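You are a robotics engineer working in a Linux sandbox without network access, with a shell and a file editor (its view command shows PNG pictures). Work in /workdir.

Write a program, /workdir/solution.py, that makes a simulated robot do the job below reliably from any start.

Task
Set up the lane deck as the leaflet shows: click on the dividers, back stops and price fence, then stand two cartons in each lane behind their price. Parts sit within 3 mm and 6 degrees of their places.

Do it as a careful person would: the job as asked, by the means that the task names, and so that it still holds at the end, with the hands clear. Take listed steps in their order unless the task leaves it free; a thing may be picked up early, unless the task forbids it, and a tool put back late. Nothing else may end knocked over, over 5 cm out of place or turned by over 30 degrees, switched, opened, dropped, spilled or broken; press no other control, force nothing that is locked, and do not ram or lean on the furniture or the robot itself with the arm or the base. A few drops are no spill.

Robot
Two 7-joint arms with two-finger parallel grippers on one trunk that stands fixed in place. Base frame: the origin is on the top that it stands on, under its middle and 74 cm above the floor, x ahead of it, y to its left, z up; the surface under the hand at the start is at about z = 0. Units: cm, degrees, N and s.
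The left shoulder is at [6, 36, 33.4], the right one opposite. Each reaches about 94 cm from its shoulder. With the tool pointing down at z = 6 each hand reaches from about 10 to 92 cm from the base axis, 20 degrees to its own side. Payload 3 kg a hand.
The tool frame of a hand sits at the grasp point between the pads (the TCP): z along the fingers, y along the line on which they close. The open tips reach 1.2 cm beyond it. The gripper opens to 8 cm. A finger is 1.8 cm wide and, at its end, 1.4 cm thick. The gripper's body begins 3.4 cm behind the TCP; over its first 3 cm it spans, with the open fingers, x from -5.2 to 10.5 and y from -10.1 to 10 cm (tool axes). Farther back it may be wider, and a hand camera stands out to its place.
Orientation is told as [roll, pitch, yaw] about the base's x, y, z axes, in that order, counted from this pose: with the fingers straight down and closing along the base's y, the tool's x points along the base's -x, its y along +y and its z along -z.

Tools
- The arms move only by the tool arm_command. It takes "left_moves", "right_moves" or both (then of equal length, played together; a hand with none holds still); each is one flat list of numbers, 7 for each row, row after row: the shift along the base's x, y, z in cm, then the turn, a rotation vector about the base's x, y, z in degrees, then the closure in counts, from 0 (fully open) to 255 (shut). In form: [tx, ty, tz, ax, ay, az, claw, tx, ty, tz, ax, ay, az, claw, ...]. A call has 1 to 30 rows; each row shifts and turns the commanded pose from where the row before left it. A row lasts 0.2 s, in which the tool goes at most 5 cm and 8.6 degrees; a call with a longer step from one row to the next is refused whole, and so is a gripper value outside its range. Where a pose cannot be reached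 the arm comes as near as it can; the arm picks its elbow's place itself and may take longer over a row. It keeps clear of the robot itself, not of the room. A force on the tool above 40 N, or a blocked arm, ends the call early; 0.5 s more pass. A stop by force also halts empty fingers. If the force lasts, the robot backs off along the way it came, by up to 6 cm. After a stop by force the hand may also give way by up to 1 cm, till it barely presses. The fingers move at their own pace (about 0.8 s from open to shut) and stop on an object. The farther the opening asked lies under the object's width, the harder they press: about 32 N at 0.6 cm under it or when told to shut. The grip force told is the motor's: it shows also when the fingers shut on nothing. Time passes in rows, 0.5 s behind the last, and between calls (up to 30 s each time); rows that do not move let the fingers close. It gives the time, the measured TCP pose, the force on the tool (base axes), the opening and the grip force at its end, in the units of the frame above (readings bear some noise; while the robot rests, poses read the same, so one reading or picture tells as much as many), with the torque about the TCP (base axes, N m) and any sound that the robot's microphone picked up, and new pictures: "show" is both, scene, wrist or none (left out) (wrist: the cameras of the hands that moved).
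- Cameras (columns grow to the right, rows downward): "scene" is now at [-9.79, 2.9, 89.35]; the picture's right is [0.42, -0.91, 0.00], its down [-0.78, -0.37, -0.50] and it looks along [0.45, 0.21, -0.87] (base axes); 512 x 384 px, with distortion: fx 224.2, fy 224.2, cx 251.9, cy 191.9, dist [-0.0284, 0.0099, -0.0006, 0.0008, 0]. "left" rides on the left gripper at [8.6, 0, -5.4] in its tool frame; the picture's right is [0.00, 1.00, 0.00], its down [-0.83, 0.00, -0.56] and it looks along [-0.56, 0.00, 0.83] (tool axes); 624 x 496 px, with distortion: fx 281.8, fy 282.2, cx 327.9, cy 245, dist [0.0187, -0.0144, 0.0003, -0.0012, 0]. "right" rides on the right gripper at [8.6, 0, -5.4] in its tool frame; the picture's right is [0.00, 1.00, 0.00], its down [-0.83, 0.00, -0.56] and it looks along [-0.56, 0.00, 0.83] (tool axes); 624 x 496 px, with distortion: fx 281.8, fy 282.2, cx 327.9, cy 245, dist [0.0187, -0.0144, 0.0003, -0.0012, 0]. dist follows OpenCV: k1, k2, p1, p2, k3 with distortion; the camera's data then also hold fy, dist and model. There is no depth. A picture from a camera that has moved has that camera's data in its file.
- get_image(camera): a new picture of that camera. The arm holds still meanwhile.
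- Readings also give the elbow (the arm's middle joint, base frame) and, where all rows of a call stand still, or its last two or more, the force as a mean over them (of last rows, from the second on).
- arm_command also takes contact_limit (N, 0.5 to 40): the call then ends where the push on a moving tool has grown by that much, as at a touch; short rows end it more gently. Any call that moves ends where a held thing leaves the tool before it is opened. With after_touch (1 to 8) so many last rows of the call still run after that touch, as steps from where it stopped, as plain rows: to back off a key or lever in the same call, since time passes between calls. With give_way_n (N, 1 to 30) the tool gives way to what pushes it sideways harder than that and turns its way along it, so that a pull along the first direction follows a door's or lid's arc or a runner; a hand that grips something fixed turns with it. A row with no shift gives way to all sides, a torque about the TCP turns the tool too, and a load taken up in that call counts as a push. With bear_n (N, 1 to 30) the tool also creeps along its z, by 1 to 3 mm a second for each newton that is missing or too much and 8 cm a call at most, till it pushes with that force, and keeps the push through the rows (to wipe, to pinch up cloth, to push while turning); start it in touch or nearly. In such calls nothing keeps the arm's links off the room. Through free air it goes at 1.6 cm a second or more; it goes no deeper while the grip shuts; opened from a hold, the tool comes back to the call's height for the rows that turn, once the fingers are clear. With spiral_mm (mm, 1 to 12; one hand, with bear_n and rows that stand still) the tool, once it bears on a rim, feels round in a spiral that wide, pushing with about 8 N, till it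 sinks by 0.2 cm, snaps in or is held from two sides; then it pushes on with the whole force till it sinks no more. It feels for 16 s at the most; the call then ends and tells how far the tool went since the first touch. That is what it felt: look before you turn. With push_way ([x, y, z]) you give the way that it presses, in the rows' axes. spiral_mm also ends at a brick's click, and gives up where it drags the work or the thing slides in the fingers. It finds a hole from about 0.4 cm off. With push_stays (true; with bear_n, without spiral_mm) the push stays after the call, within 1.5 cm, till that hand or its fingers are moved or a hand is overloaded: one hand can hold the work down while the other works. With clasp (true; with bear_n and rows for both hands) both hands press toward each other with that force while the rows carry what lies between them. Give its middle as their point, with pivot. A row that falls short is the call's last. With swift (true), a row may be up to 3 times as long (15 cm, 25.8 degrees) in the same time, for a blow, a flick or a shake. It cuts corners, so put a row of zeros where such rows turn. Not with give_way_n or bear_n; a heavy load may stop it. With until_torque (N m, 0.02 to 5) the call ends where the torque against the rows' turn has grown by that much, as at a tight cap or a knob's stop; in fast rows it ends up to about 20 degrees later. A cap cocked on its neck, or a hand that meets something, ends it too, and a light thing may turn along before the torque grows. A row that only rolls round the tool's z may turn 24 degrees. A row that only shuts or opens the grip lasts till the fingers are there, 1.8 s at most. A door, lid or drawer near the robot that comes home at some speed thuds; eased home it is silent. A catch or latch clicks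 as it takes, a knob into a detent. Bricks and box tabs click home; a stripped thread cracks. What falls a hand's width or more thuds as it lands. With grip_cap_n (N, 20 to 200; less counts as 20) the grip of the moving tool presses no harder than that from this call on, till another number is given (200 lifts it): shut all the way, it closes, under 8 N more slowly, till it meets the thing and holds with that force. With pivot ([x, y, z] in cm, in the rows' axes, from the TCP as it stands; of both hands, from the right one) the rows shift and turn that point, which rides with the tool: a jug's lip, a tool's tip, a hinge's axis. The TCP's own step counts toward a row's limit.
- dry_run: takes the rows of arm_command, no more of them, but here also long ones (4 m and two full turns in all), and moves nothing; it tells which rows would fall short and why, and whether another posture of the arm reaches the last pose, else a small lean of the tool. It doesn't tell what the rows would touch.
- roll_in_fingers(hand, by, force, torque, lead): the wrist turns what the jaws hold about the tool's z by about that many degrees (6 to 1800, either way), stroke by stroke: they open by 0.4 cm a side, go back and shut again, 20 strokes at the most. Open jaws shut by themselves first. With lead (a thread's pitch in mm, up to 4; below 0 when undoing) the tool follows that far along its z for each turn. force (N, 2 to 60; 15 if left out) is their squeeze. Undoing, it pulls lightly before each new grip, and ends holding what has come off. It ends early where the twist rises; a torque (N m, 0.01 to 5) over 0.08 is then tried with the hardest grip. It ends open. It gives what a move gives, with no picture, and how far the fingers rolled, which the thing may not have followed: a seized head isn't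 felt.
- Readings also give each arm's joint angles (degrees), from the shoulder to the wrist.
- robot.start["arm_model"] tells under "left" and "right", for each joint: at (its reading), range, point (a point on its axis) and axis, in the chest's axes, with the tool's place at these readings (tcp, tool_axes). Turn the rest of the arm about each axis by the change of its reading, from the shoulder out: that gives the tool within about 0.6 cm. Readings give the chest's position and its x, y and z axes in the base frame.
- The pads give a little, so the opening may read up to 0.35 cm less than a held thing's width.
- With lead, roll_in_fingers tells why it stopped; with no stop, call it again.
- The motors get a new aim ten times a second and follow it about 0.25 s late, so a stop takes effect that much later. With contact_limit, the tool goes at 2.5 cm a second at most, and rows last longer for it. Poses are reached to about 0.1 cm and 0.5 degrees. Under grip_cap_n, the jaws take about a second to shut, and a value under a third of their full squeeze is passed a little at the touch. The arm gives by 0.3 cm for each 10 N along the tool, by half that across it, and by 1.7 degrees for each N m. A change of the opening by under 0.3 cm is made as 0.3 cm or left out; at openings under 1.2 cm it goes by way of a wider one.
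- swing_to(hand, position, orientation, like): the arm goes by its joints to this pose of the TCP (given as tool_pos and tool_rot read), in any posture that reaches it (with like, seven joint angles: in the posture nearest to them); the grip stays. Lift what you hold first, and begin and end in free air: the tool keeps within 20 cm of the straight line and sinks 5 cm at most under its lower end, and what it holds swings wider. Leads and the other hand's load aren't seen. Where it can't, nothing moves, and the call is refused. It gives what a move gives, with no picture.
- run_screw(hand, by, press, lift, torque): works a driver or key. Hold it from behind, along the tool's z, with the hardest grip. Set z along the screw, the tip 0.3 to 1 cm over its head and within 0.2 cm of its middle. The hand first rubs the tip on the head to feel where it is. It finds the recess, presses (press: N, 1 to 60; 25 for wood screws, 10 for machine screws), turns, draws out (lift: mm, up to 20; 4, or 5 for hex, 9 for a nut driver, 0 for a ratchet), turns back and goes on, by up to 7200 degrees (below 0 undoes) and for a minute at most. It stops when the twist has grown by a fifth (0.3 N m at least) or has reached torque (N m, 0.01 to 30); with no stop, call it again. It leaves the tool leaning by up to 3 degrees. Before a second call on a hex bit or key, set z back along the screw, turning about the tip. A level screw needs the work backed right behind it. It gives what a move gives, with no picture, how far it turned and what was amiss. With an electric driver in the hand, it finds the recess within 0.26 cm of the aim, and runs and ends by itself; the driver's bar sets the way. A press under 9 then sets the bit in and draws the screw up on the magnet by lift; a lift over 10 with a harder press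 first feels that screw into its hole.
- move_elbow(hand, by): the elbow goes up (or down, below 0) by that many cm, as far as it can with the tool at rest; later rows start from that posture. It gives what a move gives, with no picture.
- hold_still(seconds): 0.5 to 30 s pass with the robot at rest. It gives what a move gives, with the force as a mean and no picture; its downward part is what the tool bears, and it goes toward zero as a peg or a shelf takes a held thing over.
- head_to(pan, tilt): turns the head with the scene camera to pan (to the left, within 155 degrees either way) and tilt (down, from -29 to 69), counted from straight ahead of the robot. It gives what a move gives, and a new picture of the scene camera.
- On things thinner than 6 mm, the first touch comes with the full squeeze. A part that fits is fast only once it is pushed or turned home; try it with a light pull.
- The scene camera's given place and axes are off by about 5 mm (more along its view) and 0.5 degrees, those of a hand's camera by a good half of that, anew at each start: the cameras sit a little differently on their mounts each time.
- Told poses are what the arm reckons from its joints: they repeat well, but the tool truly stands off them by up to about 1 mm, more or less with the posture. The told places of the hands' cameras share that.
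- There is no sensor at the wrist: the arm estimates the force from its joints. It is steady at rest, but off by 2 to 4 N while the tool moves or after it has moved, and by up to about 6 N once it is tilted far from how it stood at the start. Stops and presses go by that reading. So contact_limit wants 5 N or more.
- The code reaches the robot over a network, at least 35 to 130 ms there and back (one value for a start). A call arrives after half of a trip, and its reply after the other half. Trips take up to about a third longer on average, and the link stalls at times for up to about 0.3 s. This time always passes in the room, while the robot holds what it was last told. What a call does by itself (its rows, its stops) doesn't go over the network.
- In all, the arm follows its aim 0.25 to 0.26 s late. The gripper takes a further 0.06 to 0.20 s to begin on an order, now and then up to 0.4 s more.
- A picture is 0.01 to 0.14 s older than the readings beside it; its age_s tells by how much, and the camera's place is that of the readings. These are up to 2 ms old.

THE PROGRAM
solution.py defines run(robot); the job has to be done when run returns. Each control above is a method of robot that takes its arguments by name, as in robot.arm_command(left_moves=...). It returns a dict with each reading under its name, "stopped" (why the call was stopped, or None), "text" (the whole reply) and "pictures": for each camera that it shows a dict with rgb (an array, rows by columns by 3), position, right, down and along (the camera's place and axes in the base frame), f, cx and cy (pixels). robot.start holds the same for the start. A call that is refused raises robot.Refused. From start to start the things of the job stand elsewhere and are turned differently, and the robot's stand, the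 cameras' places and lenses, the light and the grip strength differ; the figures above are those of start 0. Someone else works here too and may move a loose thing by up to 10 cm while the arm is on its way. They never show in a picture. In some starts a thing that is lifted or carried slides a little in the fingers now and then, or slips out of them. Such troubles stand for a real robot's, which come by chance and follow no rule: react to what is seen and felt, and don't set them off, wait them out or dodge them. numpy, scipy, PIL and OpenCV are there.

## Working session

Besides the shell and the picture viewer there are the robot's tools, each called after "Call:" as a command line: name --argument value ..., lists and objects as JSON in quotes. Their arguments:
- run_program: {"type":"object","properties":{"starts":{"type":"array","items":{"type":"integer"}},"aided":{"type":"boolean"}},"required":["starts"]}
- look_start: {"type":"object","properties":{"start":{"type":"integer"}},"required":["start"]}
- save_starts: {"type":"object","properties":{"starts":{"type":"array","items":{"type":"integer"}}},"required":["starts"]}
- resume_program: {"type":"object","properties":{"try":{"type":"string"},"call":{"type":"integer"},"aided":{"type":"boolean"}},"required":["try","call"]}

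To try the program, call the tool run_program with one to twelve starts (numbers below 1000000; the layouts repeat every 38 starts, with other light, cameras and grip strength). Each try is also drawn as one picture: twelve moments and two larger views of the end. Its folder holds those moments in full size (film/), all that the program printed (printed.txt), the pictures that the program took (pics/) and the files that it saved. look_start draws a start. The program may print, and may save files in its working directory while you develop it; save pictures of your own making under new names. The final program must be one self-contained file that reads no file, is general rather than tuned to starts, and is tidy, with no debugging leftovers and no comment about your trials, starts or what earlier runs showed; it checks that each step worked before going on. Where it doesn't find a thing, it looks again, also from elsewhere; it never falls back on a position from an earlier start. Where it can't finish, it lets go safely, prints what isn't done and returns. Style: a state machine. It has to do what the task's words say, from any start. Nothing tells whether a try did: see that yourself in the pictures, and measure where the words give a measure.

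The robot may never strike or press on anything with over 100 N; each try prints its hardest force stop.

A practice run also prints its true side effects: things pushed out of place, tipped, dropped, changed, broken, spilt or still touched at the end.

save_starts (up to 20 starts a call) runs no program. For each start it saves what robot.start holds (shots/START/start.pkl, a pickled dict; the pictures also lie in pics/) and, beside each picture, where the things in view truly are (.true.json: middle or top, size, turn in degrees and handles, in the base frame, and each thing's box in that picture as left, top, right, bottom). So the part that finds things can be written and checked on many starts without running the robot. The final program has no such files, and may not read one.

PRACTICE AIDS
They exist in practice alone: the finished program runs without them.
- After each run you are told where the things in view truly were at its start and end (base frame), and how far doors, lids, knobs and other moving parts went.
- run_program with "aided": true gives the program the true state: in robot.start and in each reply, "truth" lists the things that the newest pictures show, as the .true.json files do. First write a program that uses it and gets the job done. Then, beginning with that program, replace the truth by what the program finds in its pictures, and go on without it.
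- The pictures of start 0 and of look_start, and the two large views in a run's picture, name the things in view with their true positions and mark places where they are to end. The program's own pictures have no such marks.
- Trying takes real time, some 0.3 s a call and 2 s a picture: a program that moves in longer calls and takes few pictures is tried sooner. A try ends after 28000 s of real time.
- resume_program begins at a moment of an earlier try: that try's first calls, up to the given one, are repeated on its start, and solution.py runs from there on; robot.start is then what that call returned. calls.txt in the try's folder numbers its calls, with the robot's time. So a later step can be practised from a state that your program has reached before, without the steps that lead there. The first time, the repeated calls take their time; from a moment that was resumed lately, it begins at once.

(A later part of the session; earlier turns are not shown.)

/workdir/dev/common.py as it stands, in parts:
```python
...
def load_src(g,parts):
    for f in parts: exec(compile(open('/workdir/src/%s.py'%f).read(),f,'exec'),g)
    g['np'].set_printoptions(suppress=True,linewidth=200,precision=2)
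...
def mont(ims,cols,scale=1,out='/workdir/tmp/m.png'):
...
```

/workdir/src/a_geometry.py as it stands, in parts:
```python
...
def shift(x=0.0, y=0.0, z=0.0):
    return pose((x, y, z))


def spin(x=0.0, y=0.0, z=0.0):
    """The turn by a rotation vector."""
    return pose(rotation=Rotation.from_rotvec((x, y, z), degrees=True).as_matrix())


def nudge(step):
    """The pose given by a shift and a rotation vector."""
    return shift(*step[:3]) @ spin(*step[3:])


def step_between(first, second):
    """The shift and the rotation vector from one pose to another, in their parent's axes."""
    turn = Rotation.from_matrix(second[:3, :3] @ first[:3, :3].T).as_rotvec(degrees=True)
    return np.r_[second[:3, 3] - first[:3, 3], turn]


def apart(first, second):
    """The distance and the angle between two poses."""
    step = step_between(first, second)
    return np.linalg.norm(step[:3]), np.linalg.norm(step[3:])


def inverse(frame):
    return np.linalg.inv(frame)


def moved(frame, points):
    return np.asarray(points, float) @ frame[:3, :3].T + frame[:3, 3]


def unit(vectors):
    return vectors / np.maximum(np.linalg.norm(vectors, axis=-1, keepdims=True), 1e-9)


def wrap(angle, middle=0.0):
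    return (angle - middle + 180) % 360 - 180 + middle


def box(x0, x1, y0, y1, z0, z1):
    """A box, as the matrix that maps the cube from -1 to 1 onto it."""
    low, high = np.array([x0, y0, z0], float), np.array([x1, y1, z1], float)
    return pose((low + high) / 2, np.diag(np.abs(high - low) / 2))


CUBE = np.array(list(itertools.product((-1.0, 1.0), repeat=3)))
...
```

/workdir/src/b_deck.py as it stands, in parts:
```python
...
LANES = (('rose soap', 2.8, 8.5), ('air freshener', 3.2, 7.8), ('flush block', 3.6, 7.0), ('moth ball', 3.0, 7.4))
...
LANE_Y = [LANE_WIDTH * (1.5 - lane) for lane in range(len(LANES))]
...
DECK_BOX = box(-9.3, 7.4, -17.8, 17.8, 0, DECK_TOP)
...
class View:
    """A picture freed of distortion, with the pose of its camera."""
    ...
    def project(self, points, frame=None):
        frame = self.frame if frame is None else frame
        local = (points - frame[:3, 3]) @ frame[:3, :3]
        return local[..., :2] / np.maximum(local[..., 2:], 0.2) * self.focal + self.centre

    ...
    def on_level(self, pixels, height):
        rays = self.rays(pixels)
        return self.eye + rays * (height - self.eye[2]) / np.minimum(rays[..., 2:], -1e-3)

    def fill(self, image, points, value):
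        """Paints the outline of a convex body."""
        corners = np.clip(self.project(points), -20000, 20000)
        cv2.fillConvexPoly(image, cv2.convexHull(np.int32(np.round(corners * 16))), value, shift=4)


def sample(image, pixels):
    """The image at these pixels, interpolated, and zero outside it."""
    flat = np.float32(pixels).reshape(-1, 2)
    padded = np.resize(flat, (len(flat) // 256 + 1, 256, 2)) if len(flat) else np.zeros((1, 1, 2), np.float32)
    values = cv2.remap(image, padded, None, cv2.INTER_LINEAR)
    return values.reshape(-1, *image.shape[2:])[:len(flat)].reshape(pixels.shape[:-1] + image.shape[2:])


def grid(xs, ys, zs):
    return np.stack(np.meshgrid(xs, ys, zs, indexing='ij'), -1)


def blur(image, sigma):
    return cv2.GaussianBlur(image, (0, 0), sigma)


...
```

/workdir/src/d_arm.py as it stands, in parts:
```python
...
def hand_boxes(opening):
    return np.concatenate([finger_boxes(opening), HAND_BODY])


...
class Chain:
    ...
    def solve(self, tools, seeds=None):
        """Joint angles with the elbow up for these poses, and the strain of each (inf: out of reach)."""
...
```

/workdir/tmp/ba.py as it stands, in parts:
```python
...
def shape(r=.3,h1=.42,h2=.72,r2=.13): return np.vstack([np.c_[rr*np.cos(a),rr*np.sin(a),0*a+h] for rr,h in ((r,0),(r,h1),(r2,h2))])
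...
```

View /workdir/tmp/m.png

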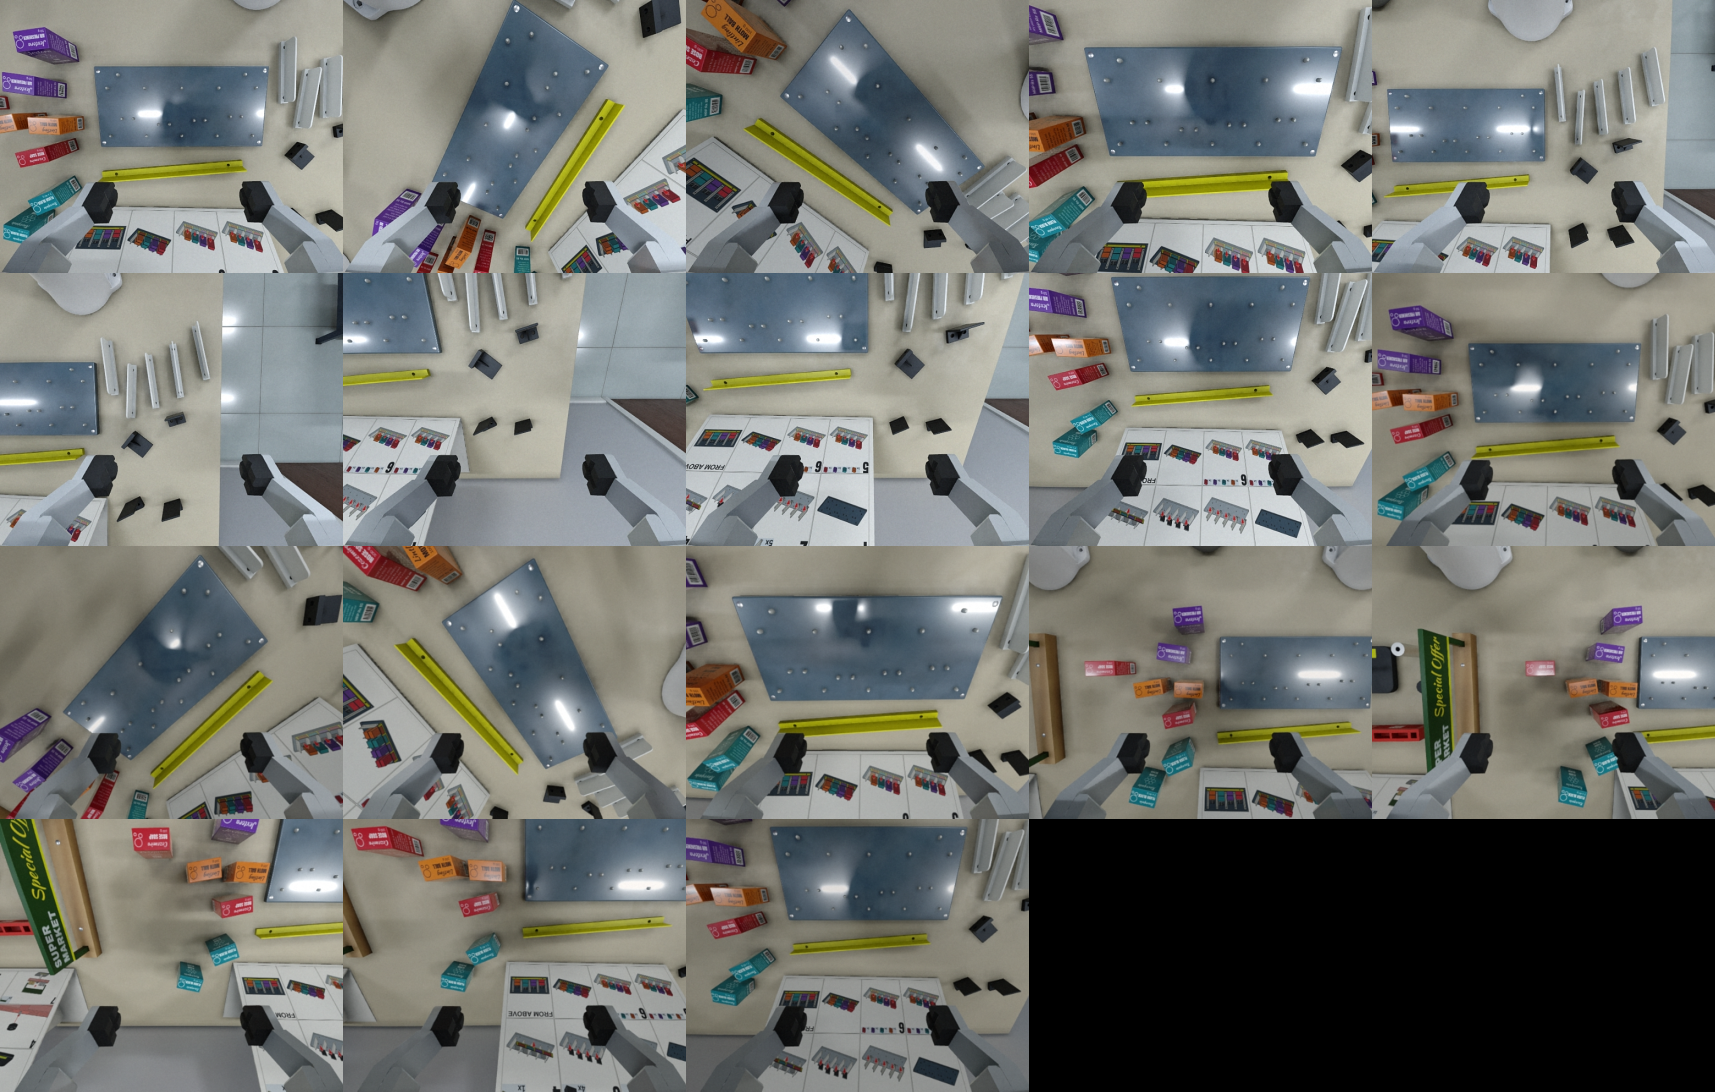

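```bash
cd /workdir; cat > src/c_shapes.py <<'EOF'


# ---------------------------------------------------------------------------------------- the parts

def prism(outline, half_width):
    """The corners of a body with this outline in x and z."""
    return np.array([(x, y, z) for x, z in outline for y in (-half_width, half_width)], float)


def block(x0, x1, half_width, top):
    return prism([(x0, 0), (x1, 0), (x1, top), (x0, top)], half_width)


class Shape:
    """A body made of convex pieces, with points spread over its faces and along its edges."""

    def __init__(self, *pieces):
        self.pieces, self.corners = pieces, np.concatenate(pieces)
        self.boxes = np.array([box(*np.c_[piece.min(0), piece.max(0)].ravel()) for piece in pieces])
        self.middle = (self.corners.min(0) + self.corners.max(0)) / 2
        self.radius = np.linalg.norm(self.corners - self.middle, axis=1).max()
        self.planes = [np.unique(ConvexHull(piece).equations.round(6), axis=0) for piece in pieces]
        edges, faces = [], []
        for piece, planes in zip(pieces, self.planes):
            on_plane = np.abs(planes[:, :3] @ piece.T + planes[:, 3:]) < 1e-4
            for a, b in itertools.combinations(range(len(planes)), 2):
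                ends = piece[on_plane[a] & on_plane[b]]
                if len(ends) == 2 and planes[a, :3] @ planes[b, :3] < 0.8:
                    count = min(math.ceil(np.linalg.norm(ends[1] - ends[0]) / 0.3), 50)
                    edges += [(point, unit(ends[1] - ends[0]), planes[a, :3], planes[b, :3])
                              for point in np.linspace(*ends, 2 * count + 1)[1::2]]
            for plane, corners in zip(planes, on_plane):
                faces += [(point, plane[:3]) for point in self.spread(piece[corners], plane[:3])]
        edges, faces = np.array(edges), np.array(faces)
        covered = [self.depth(edges[:, 0] + 0.02 * (edges[:, 2 + side] - edges[:, 3 - side] * lean)) > 0
                   for side in (0, 1) for lean in (-1, 1)]
        self.edges = edges[~(covered[0] | covered[1] | covered[3])]
        self.faces = faces[self.depth(faces[:, 0] + 0.02 * faces[:, 1]) < 0]

    @staticmethod
    def spread(corners, normal, pitch=0.55):
        across = unit(np.cross(normal, np.eye(3)[np.abs(normal).argmin()]))
        axes = np.array([across, np.cross(normal, across)])
        flat = (corners - corners[0]) @ axes.T
        steps = [np.linspace(low, high, 2 * max(1, round((high - low) / pitch)) + 1)[1::2]
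                 for low, high in zip(flat.min(0), flat.max(0))]
        points = grid(*steps, [0]).reshape(-1, 3)[:, :2]
        sides = ConvexHull(flat).equations
        return corners[0] + points[(points @ sides[:, :2].T + sides[:, 2]).max(1) < 0] @ axes

    def depth(self, points):
        """How far inside the body the points lie; below zero outside it."""
        return np.max([-(points @ planes[:, :3].T + planes[:, 3]).max(-1) for planes in self.planes], axis=0)

    def hit(self, frame, eye, rays):
        """At what multiple of each ray from the eye the body in this pose is met (inf: never)."""
        eye, rays = (eye - frame[:3, 3]) @ frame[:3, :3], rays @ frame[:3, :3]
        nearest = np.full(rays.shape[:-1], np.inf)
        for planes in self.planes:
            slope = rays @ planes[:, :3].T + 1e-12
            cross = -(planes[:, :3] @ eye + planes[:, 3]) / slope
            enter, leave = np.where(slope < 0, cross, 0).max(-1), np.where(slope > 0, cross, np.inf).min(-1)
            nearest = np.where(enter < leave, np.minimum(nearest, enter), nearest)
        return nearest


def rounded_blade(half_length, top, radius):
    arc = [(half_length - radius + radius * math.cos(angle), top - radius + radius * math.sin(angle))
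           for angle in np.radians([0, 30, 60, 90])]
    return [(side * x, z) for x, z in [(half_length, FOOT), *arc] for side in (1, -1)]


FOOT, CARTON_WIDTH = 0.85, 5.5
DIVIDER_SHAPE = Shape(block(-6.2, 6.2, 0.8, FOOT), prism(rounded_blade(6.0, 4.0, 0.8), 0.15))
STOP_SHAPE = Shape(block(-1.3, -0.9, 2.1, 5.6), block(-0.9, 1.3, 2.1, FOOT),
                   prism([(-0.9, FOOT), (1.1, FOOT), (-0.9, 3.5)], 0.175))
FENCE_SHAPE = Shape(block(-0.8, -0.5, 16.3, 3.4), block(-0.5, 0.8, 16.3, FOOT))
CARTON_SHAPES = [Shape(block(-depth / 2, depth / 2, CARTON_WIDTH / 2, height)) for _, depth, height in LANES]
EOF
cat > dev/data.py <<'EOF'
from dev.common import *
load_src(globals(),['a_geometry','b_deck','c_shapes','d_arm'])
SH={'lane divider':DIVIDER_SHAPE,'back stop':STOP_SHAPE,'price fence':FENCE_SHAPE,**{n+' carton':s for (n,_,_),s in zip(LANES,CARTON_SHAPES)}}
def truth_of(log):
    out={}
    for e in log:
        t=e.get('truth') or []
        if isinstance(t,dict): t=t.get('things',[])
        for o in t: out[(o['name'],tuple(o.get('centre',o.get('top',()))))]=o
    return list(out.values())
def tpose(o): return shift(o['centre'][0],o['centre'][1],0)@spin(z=o['yaw']+90)
def views_of(log,cal):
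    return [View(e['pic'],cal[1][e['arm']=='right'],e['tool']@hand_boxes(e['opening'])[:7]) for e in log if e['name']!='scene']
EOF
python3 - <<'EOF'
from dev.data import *
for n,s in SH.items(): print(n,len(s.edges),len(s.faces))
for k in (0,9):
    log,deck,cal=L('runs/009_start%d/log.pkl'%k)
    for o in truth_of(log):
        if 'carton' not in o['name'] and 'divider' not in o['name']: print({a:b for a,b in o.items() if a!='box'})
EOF
```

```text
lane divider 330 516
back stop 215 302
price fence 326 1082
rose soap carton 232 550
air freshener carton 224 568
flush block carton 220 582
moth ball carton 216 490
{'name': 'back stop', 'centre': [37.3, 57.6, 2.8], 'size': [4.2, 2.6, 5.6], 'yaw': -73.0, 'tilt': 0, 'foot_top_z': [0.0, 5.6]}
{'name': 'back stop', 'centre': [43.5, 48.4, 1.3], 'size': [4.2, 2.6, 5.6], 'yaw': 141.0, 'tilt': 90, 'foot_top_z': [0.0, 2.6]}
{'name': 'back stop', 'centre': [59.2, 56.8, 2.8], 'size': [4.2, 2.6, 5.6], 'yaw': -73.0, 'tilt': 0, 'foot_top_z': [0.0, 5.6]}
{'name': 'back stop', 'centre': [58.9, 47.2, 2.8], 'size': [4.2, 2.6, 5.6], 'yaw': -63.0, 'tilt': 0, 'foot_top_z': [0.0, 5.6]}
{'name': 'price fence', 'centre': [46.5, 18.8, 1.7], 'size': [32.6, 1.6, 3.4], 'yaw': 95.0, 'tilt': 0, 'foot_top_z': [0.0, 3.4]}
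{'name': 'leaflet', 'centre': [66.1, 19.0, 13.3], 'size': [42.0, 19.3, 26.5], 'yaw': -91.0, 'tilt': 0, 'foot_top_z': [0.0, 26.5]}
{'name': 'back stop', 'centre': [40.4, 64.4, 2.8], 'size': [4.2, 2.6, 5.6], 'yaw': -93.0, 'tilt': 0, 'foot_top_z': [0.0, 5.6]}
{'name': 'back stop', 'centre': [42.1, 56.8, 2.8], 'size': [4.2, 2.6, 5.6], 'yaw': -107.0, 'tilt': 0, 'foot_top_z': [0.0, 5.6]}
{'name': 'back stop', 'centre': [62.5, 59.9, 2.8], 'size': [4.2, 2.6, 5.6], 'yaw': -68.0, 'tilt': 0, 'foot_top_z': [0.0, 5.6]}
{'name': 'back stop', 'centre': [48.9, 62.4, 2.8], 'size': [4.2, 2.6, 5.6], 'yaw': -63.0, 'tilt': 0, 'foot_top_z': [0.0, 5.6]}
{'name': 'price fence', 'centre': [47.6, 36.3, 1.7], 'size': [32.6, 1.6, 3.4], 'yaw': 105.0, 'tilt': 0, 'foot_top_z': [0.0, 3.4]}
```

```bash
cd /workdir; cat > tmp/col.py <<'EOF'
from dev.data import *
names=list(SH)+['table','deck']
S={n:[] for n in names}; cast=[]
for f in sorted(glob.glob('runs/009_start*/log.pkl')):
    log,deck,cal=L(f); T=[o for o in truth_of(log) if o['name'] in SH]
    for vi,v in enumerate(views_of(log,cal)):
        px=np.stack(np.meshgrid(np.arange(0,624,2.),np.arange(0,496,2.)),-1); rays=v.rays(px)
        g=moved(inverse(cal[0]),v.on_level(px,0)); lab=np.full(px.shape[:2],-1)
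        lab[(g[...,0]>-14)&(g[...,0]<18)&(abs(g[...,1])<44)]=7
        m=np.zeros((496,624),np.float32); v.fill(m,moved(cal[0]@DECK_BOX,CUBE),1); lab[m[::2,::2]>0]=8
        z=np.full(lab.shape,np.inf)
        for o in T:
            m[:]=0; v.fill(m,moved(tpose(o),SH[o['name']].corners),1); k=m[::2,::2]>0
            d=np.full(lab.shape,np.inf); d[k]=SH[o['name']].hit(tpose(o),v.eye,rays[k]); w=d<z; z[w]=d[w]; lab[w]=names.index(o['name']) if o['tilt']==0 else -1
        lab[v.free[::2,::2]==0]=-1
        rgb=blur(v.rgb,0.8)[::2,::2]; tab=np.median(rgb[lab==7],0); cast.append((f[9:16],vi,tab))
        for i,n in enumerate(names):
            k=cv2.erode(np.uint8(lab==i),np.ones((3,3)))>0
            if k.any(): c=rgb[k]/tab; S[n].append(c[::max(1,len(c)//1500)])
S={n:np.concatenate(s) for n,s in S.items()}
pickle.dump(S,open('tmp/col.pkl','wb'))
for i in range(0,len(cast),9):
    t=np.array([c[2] for c in cast[i:i+9]]); print(cast[i][0],'G',t[:,1].round(),'R/G %.3f±%.3f B/G %.3f±%.3f'%((t[:,0]/t[:,1]).mean(),(t[:,0]/t[:,1]).std(),(t[:,2]/t[:,1]).mean(),(t[:,2]/t[:,1]).std()))
ims=[]
for n in names:
    c=np.log(S[n]+0.08); a=c[:,0]-c[:,1]; b=c[:,2]-c[:,1]; l=c.max(1)
    print(n,len(c),'a',np.percentile(a,[2,16,50,84,98]),'b',np.percentile(b,[2,16,50,84,98]),'l',np.percentile(l,[2,16,50,84,98]))
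    H=np.histogram2d(b,a,200,[(-2,2),(-2,2)])[0]; im=np.dstack([np.log1p(H)*40]*3); im[100,::3]=im[::3,100]=(255,0,0); im[::50,::5]=im[::5,::50]=(0,120,0); im=np.uint8(im.clip(0,255)); cv2.putText(im,n,(2,12),0,.4,(255,255,0)); ims.append(im)
mont(ims,5,1.6)
EOF
python3 -m tmp.col
```

```text
start0/ G [148. 157. 128. 155. 154. 157. 163. 160. 150.] R/G 1.008±0.002 B/G 0.924±0.004
start0/ G [131. 131. 142. 144. 123. 133. 131. 129. 117.] R/G 1.028±0.004 B/G 0.897±0.005
start14 G [167. 161. 156. 162. 173. 168. 153. 154. 162.] R/G 0.989±0.003 B/G 0.917±0.006
start14 G [137. 140. 139. 145. 141. 122. 117. 137. 145.] R/G 0.974±0.003 B/G 0.935±0.010
start18 G [161. 165. 146. 153. 141. 154. 146. 140. 141.] R/G 0.982±0.006 B/G 0.944±0.004
start18 G [142. 134. 133. 146. 132. 143. 135. 142. 155.] R/G 1.005±0.002 B/G 0.959±0.004
start19 G [119. 114. 109. 107. 110. 115. 110.  95. 108.] R/G 0.962±0.004 B/G 0.864±0.012
start19 G [118. 123. 121. 128. 118. 109. 112. 115. 118.] R/G 0.963±0.002 B/G 0.871±0.008
start24 G [138. 129. 153. 146. 149. 142. 151. 131. 129.] R/G 0.963±0.003 B/G 0.890±0.011
start24 G [127. 120. 129. 125. 124. 113. 104. 114. 114.] R/G 0.996±0.002 B/G 0.863±0.012
start25 G [139. 135. 146. 142. 140. 145. 141. 136. 144.] R/G 0.977±0.002 B/G 0.901±0.005
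start25 G [123. 121. 134. 128. 124. 136. 115. 116. 144.] R/G 0.991±0.003 B/G 0.887±0.008
start8/ G [149. 152. 146. 141. 139. 142. 139. 127. 133.] R/G 0.971±0.002 B/G 0.892±0.005
start8/ G [136. 149. 144. 150. 132. 132. 125. 134. 153.] R/G 0.957±0.005 B/G 0.898±0.004
start9/ G [123. 123. 134. 123. 127. 134. 120. 116. 122.] R/G 1.000±0.002 B/G 0.871±0.002
start9/ G [124. 133. 132. 135. 126. 138. 119. 123. 120.] R/G 1.007±0.004 B/G 0.872±0.004
lane divider 178694 a [-0.08 -0.06 -0.05 -0.04 -0.03] b [0.06 0.08 0.1  0.12 0.14] l [-0.16  0.05  0.18  0.31  0.49]
back stop 44570 a [-0.14 -0.1  -0.06 -0.03  0.  ] b [-0.07 -0.01  0.04  0.13  0.19] l [-1.98 -1.55 -1.32 -0.98 -0.59]
price fence 64255 a [-0.04 -0.03 -0.03 -0.02 -0.01] b [-2.33 -2.17 -1.76 -1.3  -0.86] l [-0.31 -0.15  0.01  0.18  0.3 ]
rose soap carton 124865 a [-0.    0.35  0.82  1.26  1.68] b [-0.07 -0.    0.12  0.29  0.42] l [-0.67 -0.31 -0.07  0.25  0.44]
air freshener carton 66426 a [-0.04  0.07  0.24  0.42  0.62] b [0.06 0.25 0.58 0.9  1.18] l [-0.85 -0.45 -0.1   0.26  0.55]
flush block carton 108466 a [-1.43 -1.03 -0.64 -0.3  -0.05] b [0.   0.07 0.14 0.2  0.23] l [-1.15 -0.69 -0.25  0.21  0.48]
moth ball carton 103334 a [-0.02  0.22  0.47  0.64  0.8 ] b [-1.38 -0.95 -0.56 -0.08  0.1 ] l [-0.71 -0.31 -0.01  0.37  0.53]
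table 228300 a [-0.02 -0.01 -0.    0.01  0.04] b [-0.55 -0.02  0.    0.02  0.04] l [-0.46 -0.11  0.09  0.21  0.31]
deck 240476 a [-0.34 -0.28 -0.2  -0.12 -0.03] b [0.12 0.18 0.22 0.26 0.3 ] l [-0.53 -0.21 -0.02  0.23  0.7 ]
```

View /workdir/tmp/m.png

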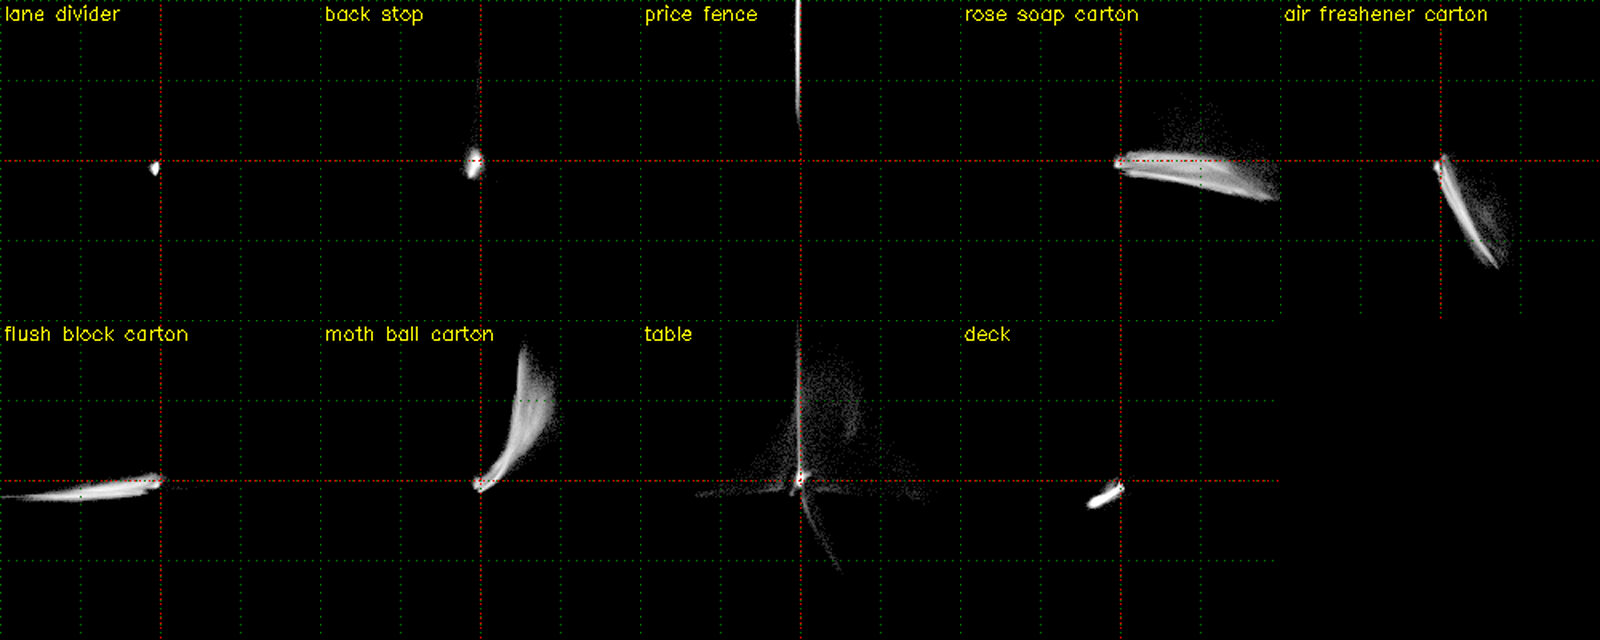

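```bash
cd /workdir; python3 - <<'EOF'
from dev.data import *
S=L('tmp/col.pkl'); w=np.median(S['lane divider']/S['lane divider'][:,1:2],0); print(w)
for n,c in S.items():
    hsv=cv2.cvtColor(np.float32(c/w)[None],cv2.COLOR_RGB2HSV)[0]; k=hsv[:,1]>(.25 if 'cart' in n else 0)
    m=np.degrees(np.angle(np.exp(1j*np.radians(hsv[k,0])).mean()))
    print('%-22s'%n,'hue',np.percentile(wrap(hsv[k,0],m),[1,10,50,90,99]).round(),'sat',np.percentile(hsv[:,1],[1,10,50,90,99]),'val',np.percentile(hsv[:,2],[1,10,50,90,99]))
EOF
```

```text
[0.95 1.   1.11]
lane divider           hue [-351. -327. -177.  -90.   -4.] sat [0.   0.01 0.02 0.04 0.07] val [0.64 0.85 1.02 1.22 1.47]
back stop              hue [ -2.  44.  94. 216. 243.] sat [0.01 0.04 0.1  0.2  0.34] val [0.04 0.11 0.18 0.32 0.49]
price fence            hue [56. 57. 58. 59. 60.] sat [0.62 0.77 0.91 0.98 0.99] val [0.62 0.77 0.96 1.19 1.34]
rose soap carton       hue [-12.  -8.  -2.   8.  18.] sat [0.06 0.32 0.65 0.83 0.93] val [0.4  0.63 0.9  1.35 1.61]
air freshener carton   hue [-100.  -95.  -91.  -80.  -46.] sat [0.02 0.13 0.43 0.66 0.74] val [0.28 0.45 0.75 1.21 1.57]
flush block carton     hue [-194. -183. -173. -169. -165.] sat [0.03 0.19 0.54 0.79 0.94] val [0.19 0.33 0.64 1.14 1.45]
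moth ball carton       hue [15. 19. 23. 29. 31.] sat [0.05 0.25 0.76 0.91 0.96] val [0.37 0.62 0.96 1.51 1.8 ]
table                  hue [23. 33. 38. 43. 58.] sat [0.1  0.12 0.15 0.18 0.78] val [0.48 0.78 1.07 1.23 1.36]
deck                   hue [-157. -154. -150. -143.   -2.] sat [0.03 0.11 0.27 0.4  0.45] val [0.41 0.6  0.81 1.2  1.97]
```

```bash
cd /workdir; cat > src/c_sight.py <<'EOF'


# ---------------------------------------------------------------------------------------- seeing the parts

RED, PURPLE, TEAL, ORANGE, PALE, DARK, YELLOW, GROUND = range(8)
TABLE_TINT = np.array([1.05, 1.0, 0.9])
ON_TABLE = np.array([1.0, 1.0, 0.002, 0.02, 0.02, 10.0])
ANYHOW = np.array([1.0, 1.0, 1.0, 15.0, 15.0, 15.0])


def ramp(values, none, full):
    return np.clip((values - none) / (full - none), 0, 1)


def table_colour(views, deck):
    """The colour that the table has for one camera, taken round the deck."""
    points = moved(deck, grid(np.r_[-16:-10, 9:18], np.arange(-20, 20), [0]).reshape(-1, 3))
    return np.median(np.concatenate([sample(view.rgb, pixels)[sample(view.free, pixels) > 0.9]
                                     for view in views for pixels in [view.project(points)]]), axis=0)


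def classify(view, table):
    """Gives the view its maps of the colour classes and of lightness and tint."""
    balanced = np.float32(view.rgb / table * TABLE_TINT)
    hue, strength, value = cv2.split(cv2.cvtColor(blur(balanced, 0.8), cv2.COLOR_RGB2HSV))

    def near(middle, width):
        return ramp(np.abs(wrap(hue - middle)), width + 4, width - 2)

    bare = near(38, 22) * ramp(strength, 0.05, 0.1) * ramp(strength, 0.3, 0.22) * ramp(value, 0.3, 0.4)
    light = np.median(value[bare > 0.9]) / TABLE_TINT.max() if (bare > 0.9).sum() > 5000 else 1.0
    value = value / light
    vivid = ramp(strength * value, 0.08, 0.16)
    dark = ramp(value, 0.6, 0.42) * ramp(strength * value, 0.14, 0.09)
    deck = near(211, 11) * ramp(strength, 0.06, 0.14)
    view.classes = np.float32(cv2.merge([
        near(-4, 15) * vivid, near(272, 24) * vivid, near(182, 16) * vivid,
        near(23, 10) * vivid * ramp(strength, 0.22, 0.35), ramp(strength, 0.11, 0.05) * (1 - dark), dark,
        near(57, 10) * ramp(strength, 0.3, 0.6) * vivid, np.maximum(bare, deck) * (1 - dark)]))
    red, green, blue = cv2.split(blur(balanced / np.float32(light), 0.6))
    view.tones = cv2.merge([(red + green + blue) / 3, 1.2 * (red - blue), 1.2 * (green - (red + blue) / 2)])


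class Kind:
    """What parts of one sort look like and how they may lie."""

    def __init__(self, name, shape, colour, tips, reversible, count):
        self.name, self.shape, self.colour, self.reversible, self.count = name, shape, colour, reversible, count
        self.rests = [self.resting(spin(*tip)) for tip in [(0, 0, 0), *tips]]
        self.paint = np.full(len(shape.faces), colour)
        self.own = np.float32(np.arange(8) == colour)
        if colour < PALE:
            self.own[PALE] = 0.6
        if colour == YELLOW:
            self.own[:PALE] = 0.6
            _, y, z = shape.faces[:, 0].T
            for lane, middle in enumerate(LANE_Y):
                self.paint[(shape.faces[:, 1, 0] < -0.9) & (np.abs(y - middle) < 3.3) & (np.abs(z - 1.7) < 1.2)] = lane

    def resting(self, tip):
        """The pose, with this turn, in which the part lies on the level 0 with its middle over the origin."""
        return shift(*-moved(tip, self.shape.middle)[:2], -moved(tip, self.shape.corners)[:, 2].min()) @ tip

    def twins(self, frame):
        """The poses that look and serve the same as this one."""
        return [frame, frame @ spin(z=180)] if self.reversible else [frame]


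DIVIDER = Kind('divider', DIVIDER_SHAPE, PALE, [(102, 0, 0)], True, 5)
STOP = Kind('back stop', STOP_SHAPE, DARK, [(0, -90, 0), (90, 0, 0), (-90, 0, 0), (0, 115, 0)], False, 4)
FENCE = Kind('price fence', FENCE_SHAPE, YELLOW, [(0, -90, 0), (0, 117, 0)], False, 1)
CARTONS = [Kind(f'{name} carton', shape, lane, [(0, 90, 0), (90, 0, 0)], True, 2)
           for lane, ((name, _, _), shape) in enumerate(zip(LANES, CARTON_SHAPES))]
KINDS = [DIVIDER, STOP, FENCE, *CARTONS]


class Thing:
    """One part, with its pose and, once it has been put there, its place."""

    def __init__(self, kind, frame):
        self.kind, self.frame, self.place = kind, frame, None

    @property
    def middle(self):
        return moved(self.frame, self.kind.shape.middle)

    @property
    def boxes(self):
        return self.frame @ self.kind.shape.boxes

    def overlaps(self, other):
        """Whether the two would have to share room."""
        if np.linalg.norm(self.middle - other.middle) > self.kind.shape.radius + other.kind.shape.radius:
            return False
        inner = self.kind.shape.faces[:, 0] - 0.12 * self.kind.shape.faces[:, 1]
        return (other.kind.shape.depth(moved(inverse(other.frame) @ self.frame, inner)) > 0).mean() > 0.04


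def in_sight(view, points, things):
    """Which of the points the view shows, hidden by neither the hand nor the things."""
    seen = sample(view.free, view.project(points)) > 0.9
    rays = points - view.eye
    for thing in things:
        offset = thing.middle - view.eye
        near = seen & (np.linalg.norm(np.cross(unit(rays), offset), axis=1) < thing.kind.shape.radius)
        if near.any():
            seen[near] = thing.kind.shape.hit(thing.frame, view.eye, rays[near]) > 0.998
    return seen


def visible_edges(thing, view, others):
    """Points on the thing's edges that the view shows, the normals there in the picture, and which are outline."""
    edges = thing.kind.shape.edges @ thing.frame[:3, :3].T
    edges[:, 0] += thing.frame[:3, 3]
    facing = ((view.eye - edges[:, :1]) * edges[:, 2:]).sum(-1) > 0
    keep = facing.any(1)
    keep[keep] = in_sight(view, edges[keep, 0], [thing, *others])
    points, along, first, second = edges[keep].transpose(1, 0, 2)
    pixels = view.project(points)
    normals = unit(view.project(points + 0.05 * along) - pixels)[:, ::-1] * (1, -1)
    normals *= np.where(((view.project(points + 0.05 * (first + second)) - pixels) * normals).sum(1) < 0, -1, 1)[:, None]
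    outline = np.isinf(thing.kind.shape.hit(thing.frame, view.eye, view.rays(pixels + 1.2 * normals)))
    return points, normals, outline & ~facing[keep].all(1)


def match_edges(thing, view, others, reach, fine):
    """Looks across each edge for the change of colour class or, if fine, of colour."""
    points, normals, outline = visible_edges(thing, view, others)
    if not fine:
        points, normals = points[outline], normals[outline]
    pixels = view.project(points)
    span = max(2.0, reach * view.focal[0] / np.linalg.norm(thing.middle - view.eye))
    offsets = np.arange(-math.ceil(span) - 2, math.ceil(span) + 2.1, 0.5)
    across = pixels[:, None] + offsets[:, None] * normals[:, None]
    if fine:
        sideways = 1.2 * normals[:, None, ::-1] * (1, -1)
        tones = sum(sample(view.tones, across + side * sideways) for side in (-1, 0, 1)) / 3
        change = np.linalg.norm(tones[:, 2:] - tones[:, :-2], axis=-1) / 0.05
    else:
        own = sample(view.classes, across) @ thing.kind.own
        change = (own[:, :-2] - own[:, 2:]) / 0.2
    change *= sample(view.free, across[:, 1:-1]) > 0.9
    before, peak, after = change[:, :-2], change[:, 1:-1], change[:, 2:]
    offsets = offsets[2:-2]
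    liked = np.sqrt(np.maximum(peak, 0)) * ((peak > before) & (peak >= after)) * np.exp(-(offsets / span) ** 2)
    at = np.arange(len(points)), liked.argmax(1)
    exact = offsets[at[1]] + 0.25 * (after - before)[at] / np.maximum((2 * peak - before - after)[at], 1e-6)
    weights = ramp(peak[at], 0.3, 1.5) * (liked[at] > 0)
    return points, normals, np.clip(exact, -span - 1, span + 1), weights, span


def refine(thing, views, others, spread=ON_TABLE, basis=None, stages=((0.6, 0), (0.4, 0), (0.25, 0), (0.15, 1), (0.1, 1), (0.1, 1))):
    """The thing moved so that its edges fall on those in the views; spread is its freedom in the basis' axes."""
    basis = shift(*thing.middle) if basis is None else basis
    start, step = inverse(basis) @ thing.frame, np.zeros(6)
    fitted = Thing(thing.kind, thing.frame)
    for reach, fine in stages:
        slopes, misses, weights, scales = [], [], [], []
        for view in views:
            points, normals, offsets, weight, span = match_edges(fitted, view, others, reach, fine)
            local = moved(inverse(basis), points)
            slopes.append(np.transpose([((view.project(moved(basis @ nudge(small), local)) - view.project(points))
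                                         * normals).sum(1) * 100 for small in np.eye(6) / 100]))
            misses.append(offsets)
            weights.append(weight)
            scales.append(np.full(len(weight), 0.6 if fine else span / 3))
        slopes, misses, weights, scales = map(np.concatenate, (slopes, misses, weights, scales))
        change = np.zeros(6)
        for loosened in (3, 2, 1, 1):
            trust = weights / (1 + ((misses - slopes @ change) / scales / loosened) ** 2) / (3 * scales) ** 2
            change = np.linalg.solve(slopes.T * trust @ slopes + np.diag(spread ** -2), slopes.T * trust @ misses - step / spread ** 2)
        step += change
        fitted.frame = basis @ nudge(step) @ start
    return fitted


def agreement(thing, views, others):
    """How well the views bear the thing out (1 at best), and how much of it they show (1: a whole view)."""
    kind, total, shown = thing.kind, 0.0, 0.0
    points, normals = moved(thing.frame, kind.shape.faces[:, 0]), kind.shape.faces[:, 1] @ thing.frame[:3, :3].T
    for view in views:
        area = (unit(view.eye - points) * normals).sum(1)
        seen = area > 0
        seen[seen] = in_sight(view, points[seen], [thing, *others])
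        if seen.sum() < 10:
            continue
        classes = sample(view.classes, view.project(points[seen]))
        colour = classes[np.arange(len(classes)), kind.paint[seen]] + classes[:, PALE] * (0.6 if kind.colour != PALE and kind.colour != DARK else 0)
        inside = np.average(np.minimum(colour, 1) - classes[:, GROUND], weights=area[seen])
        rim, outward, outline = visible_edges(thing, view, others)
        pixels, outward = view.project(rim[outline]), 1.8 * outward[outline]
        drop = (sample(view.classes, pixels - outward) - sample(view.classes, pixels + outward)) @ kind.own
        share = area[seen].sum() / area[area > 0].sum()
        total += share * (inside + (ramp(drop, 0.1, 0.5).mean() if len(drop) else 0)) / 2
        shown += share
    return total / max(shown, 1e-6), shown


def best_views(thing, views, count=5):
    """The nearest views that have the thing in them."""
    corners = moved(thing.frame, thing.kind.shape.corners)
    worth = [sample(view.free, view.project(corners)).mean() ** 2 / np.linalg.norm(view.eye - thing.middle) for view in views]
    return [views[at] for at in np.argsort(worth)[::-1][:count] if worth[at] > 0]


class Volume:
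    """For each cell over a piece of the table, what colour the views give it."""

    CELL = np.array([0.35, 0.35, 0.7])

    def __init__(self, views, deck, low, high, known):
        self.frame = deck @ shift(*low, self.CELL[2] / 2)
        counts = np.ceil(np.r_[np.subtract(high, low), 10] / self.CELL).astype(int)
        cells = moved(self.frame, grid(*map(np.arange, counts)) * self.CELL)
        self.classes, seen = np.zeros((*counts, 8), np.float32), np.zeros(counts, np.float32)
        for view in views:
            free = view.free.copy()
            for thing in known:
                for piece in thing.kind.shape.pieces:
                    view.fill(free, moved(thing.frame, piece), 0)
            pixels = view.project(cells)
            self.classes += sample(view.classes * free[..., None], pixels)
            seen += sample(free, pixels)
        self.classes /= (seen + 0.5)[..., None]

    def guesses(self, kind, levels, count):
        """The poses in which the kind best fills cells of its colour and leaves those round it free."""
        own = self.classes @ kind.own
        fill = own - 2 * self.classes[..., GROUND]
        core = self.classes[..., kind.colour] - 2 * self.classes[..., GROUND]
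        cells = np.argwhere(cv2.dilate(core[..., :8].max(-1), np.ones((7, 7))) > 0.2)
        pad = math.ceil((kind.shape.radius + 1) / self.CELL[0]) + 1
        fill, own = (np.pad(field, ((pad, pad), (pad, pad), (0, 8))) for field in (fill, np.maximum(fill, 0)))
        strides = np.array(fill.strides) // fill.itemsize
        starts = (cells + pad) @ strides[:2]
        faces = kind.shape.faces[np.linspace(0, len(kind.shape.faces) - 1, 70).astype(int)]
        found = []
        for rest, level in itertools.product(kind.rests, levels if len(cells) else ()):
            for yaw in np.arange(0, 360 if not kind.reversible or abs(rest[2, 1]) > 0.5 else 180, min(10, 28 / kind.shape.radius)):
                frame = shift(z=level) @ spin(z=yaw) @ rest
                inner, outer = (np.round((moved(frame, faces[:, 0] + depth * faces[:, 1]) - (0, 0, self.CELL[2] / 2)) / self.CELL)
                                .astype(int) for depth in (-0.12, 0.9))
                inner[:, 2] = inner[:, 2].clip(0)
                score = (fill.ravel()[starts[:, None] + inner @ strides].mean(1)
                         - 0.8 * own.ravel()[starts[:, None] + outer[outer[:, 2] >= 0] @ strides].mean(1))
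                for _ in range(kind.count + 1):
                    at = score.argmax()
                    found.append((score[at], self.frame @ shift(*cells[at] * self.CELL[:2], -self.CELL[2] / 2) @ frame))
                    score[np.abs(cells - cells[at]).max(1) < 6] = -9
        kept = []
        for score, frame in sorted(found, key=lambda guess: -guess[0]):
            if score < 0.05 or len(kept) == count:
                break
            if not any(np.less(apart(twin, frame), (1.5, 25)).all() for other in kept for twin in kind.twins(other)):
                kept.append(frame)
        return kept


def search(kind, volume, views, known, wanted, levels=(0,)):
    """Up to so many things of the kind, beyond the known ones, that the views bear out."""
    guesses = []
    for frame in volume.guesses(kind, levels, 6 * wanted + 6):
        guess = Thing(kind, frame)
        near = best_views(guess, views)
        guess = refine(guess, near, known, stages=((0.6, 0), (0.4, 0), (0.25, 0)))
        guesses.append((agreement(guess, near, known)[0], guess))
    found = []
    for score, guess in sorted(guesses, key=lambda pair: -pair[0]):
        if len(found) < wanted and score > 0.45 and not any(guess.overlaps(other) for other in known + found):
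            found.append(guess)
    return found
EOF
sed -i "s/'c_shapes','d_arm'/'c_shapes','c_sight','d_arm'/" dev/data.py
cat >> dev/data.py <<'EOF'
KN=dict(zip(SH,KINDS))
def classified(log,cal):
    V=views_of(log,cal); arms=[e['arm'] for e in log if e['name']!='scene']
    for a in ('left','right'):
        own=[v for v,b in zip(V,arms) if a==b]; t=table_colour(own,cal[0])
        for v in own: classify(v,t)
    return V
PAL=np.array([(255,0,0),(160,0,255),(0,200,200),(255,140,0),(255,255,255),(0,90,0),(255,255,0),(70,70,110)],np.float32)
def draw(v,things,s=1,crop=None):
    im=np.uint8(cv2.resize(v.rgb,None,fx=s,fy=s,interpolation=cv2.INTER_CUBIC).clip(0,255)).copy()
    for t in things:
        p,n,o=visible_edges(t,v,[x for x in things if x is not t])
        for u,k in zip((v.project(p)+.5)*s-.5,o): cv2.circle(im,tuple(np.int32(np.round(u*16))),8,(0,255,0) if k else (255,0,255),-1,cv2.LINE_AA,4)
    return im
def err(t,o):
    d=[step_between(tpose(o),f) for f in t.kind.twins(t.frame)]; return min(d,key=lambda x:np.linalg.norm(x[3:]))
EOF
cat > tmp/t1.py <<'EOF'
from dev.data import *
E={}
for f in sorted(glob.glob('runs/%s_start*/log.pkl'%sys.argv[1])):
    log,deck,cal=L(f); T=[o for o in truth_of(log) if o['name'] in SH]; t0=time.time(); V=classified(log,cal)
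    vol=Volume(V,cal[0],(-26,-52),(36,48),[]); t1=time.time(); things=[]
    for k in CARTONS+[STOP,FENCE,DIVIDER]: things+=search(k,vol,V,things,k.count)
    t2=time.time()
    for t in things: t.frame=refine(t,best_views(t,V),[x for x in things if x is not t]).frame
    print(f,len(things),'t %.1f %.1f %.1f'%(t1-t0,t2-t1,time.time()-t2),' '.join('%.2f'%agreement(t,best_views(t,V),[x for x in things if x is not t])[0] for t in things))
    for o in T:
        c=[t for t in things if t.kind is KN[o['name']]]
        t=min(c,key=lambda t:np.linalg.norm(t.middle-o['centre'])) if c else None
        if t is None or np.linalg.norm(t.middle-o['centre'])>.25 or (o['tilt']==0 and abs(err(t,o)[3:]).max()>3): print('   BAD',o['name'],o['centre'],o['yaw'],o['tilt'],t and (t.middle,err(t,o)))
        elif o['tilt']==0: E.setdefault(o['name'],[]).append(err(t,o))
for n,e in E.items(): e=np.array(e)[:,[0,1,5]]; print(n,len(e),e.mean(0),e.std(0),abs(e).max(0))
mont([V[4].classes@PAL,draw(V[4],things),V[13].classes@PAL,draw(V[13],things)],2,1.2)
EOF
python3 -m tmp.t1 009
```

```text
runs/009_start0/log.pkl 18 t 1.6 6.2 0.9 0.79 0.78 0.89 0.70 0.82 0.71 0.91 0.85 0.96 0.92 0.84 0.80 0.98 0.90 0.91 0.88 0.86 0.81
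runs/009_start14/log.pkl 18 t 1.5 5.8 0.9 0.91 0.84 0.76 0.56 0.71 0.63 0.89 0.88 0.94 0.93 0.92 0.86 0.83 0.93 0.88 0.92 0.95 0.90
runs/009_start18/log.pkl 18 t 1.3 6.0 0.9 0.91 0.83 0.89 0.82 0.92 0.74 0.92 0.83 0.97 0.94 0.94 0.92 0.86 0.98 0.94 0.93 0.94 0.82
runs/009_start19/log.pkl 18 t 1.3 5.5 0.8 0.90 0.83 0.72 0.47 0.84 0.74 0.94 0.84 0.99 0.91 0.94 0.89 0.84 0.95 0.90 0.87 0.79 0.82
   BAD air freshener carton [13.9, -4.0, 3.9] -106.0 0 (array([13.6 , -3.66,  3.9 ]), array([-0.3 ,  0.34,  0.  ,  0.  ,  0.  , -7.57]))
runs/009_start24/log.pkl 18 t 1.2 5.3 0.8 0.89 0.89 0.69 0.54 0.89 0.65 0.87 0.80 0.95 0.91 0.92 0.85 0.83 0.97 0.94 0.90 0.91 0.83
runs/009_start25/log.pkl 18 t 1.2 5.6 0.8 0.88 0.73 0.83 0.71 0.66 0.60 0.88 0.84 0.95 0.95 0.95 0.92 0.79 0.98 0.98 0.98 0.94 0.93
   BAD air freshener carton [20.7, -21.6, 3.9] -50.0 0 (array([ 20.55, -21.38,   3.9 ]), array([-0.15,  0.21, -0.  , -0.  ,  0.  ,  0.19]))
runs/009_start8/log.pkl 18 t 1.2 5.6 0.9 0.74 0.75 0.69 0.63 0.81 0.66 0.91 0.82 0.90 0.81 0.89 0.86 0.97 0.95 0.95 0.92 0.87 0.90
runs/009_start9/log.pkl 18 t 1.4 5.8 0.8 0.95 0.93 0.85 0.74 0.65 0.66 0.94 0.82 0.93 0.95 0.95 0.94 0.99 0.91 0.86 0.85 0.82 0.75
rose soap carton 16 [-0.03 -0.01  0.12] [0.09 0.08 0.64] [0.16 0.16 1.17]
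air freshener carton 14 [-0.01 -0.03 -0.32] [0.08 0.1  0.48] [0.15 0.21 1.02]
flush block carton 16 [-0.06 -0.    0.23] [0.1  0.07 0.53] [0.19 0.11 1.12]
moth ball carton 16 [-0.02 -0.02  0.12] [0.08 0.11 0.37] [0.17 0.19 0.99]
lane divider 40 [-0.02 -0.01 -0.07] [0.06 0.11 0.34] [0.14 0.19 0.64]
back stop 27 [-0.   -0.03 -0.1 ] [0.07 0.08 0.91] [0.13 0.19 1.86]
price fence 3 [-0.07 -0.08 -0.02] [0.06 0.01 0.39] [0.14 0.1  0.49]
```

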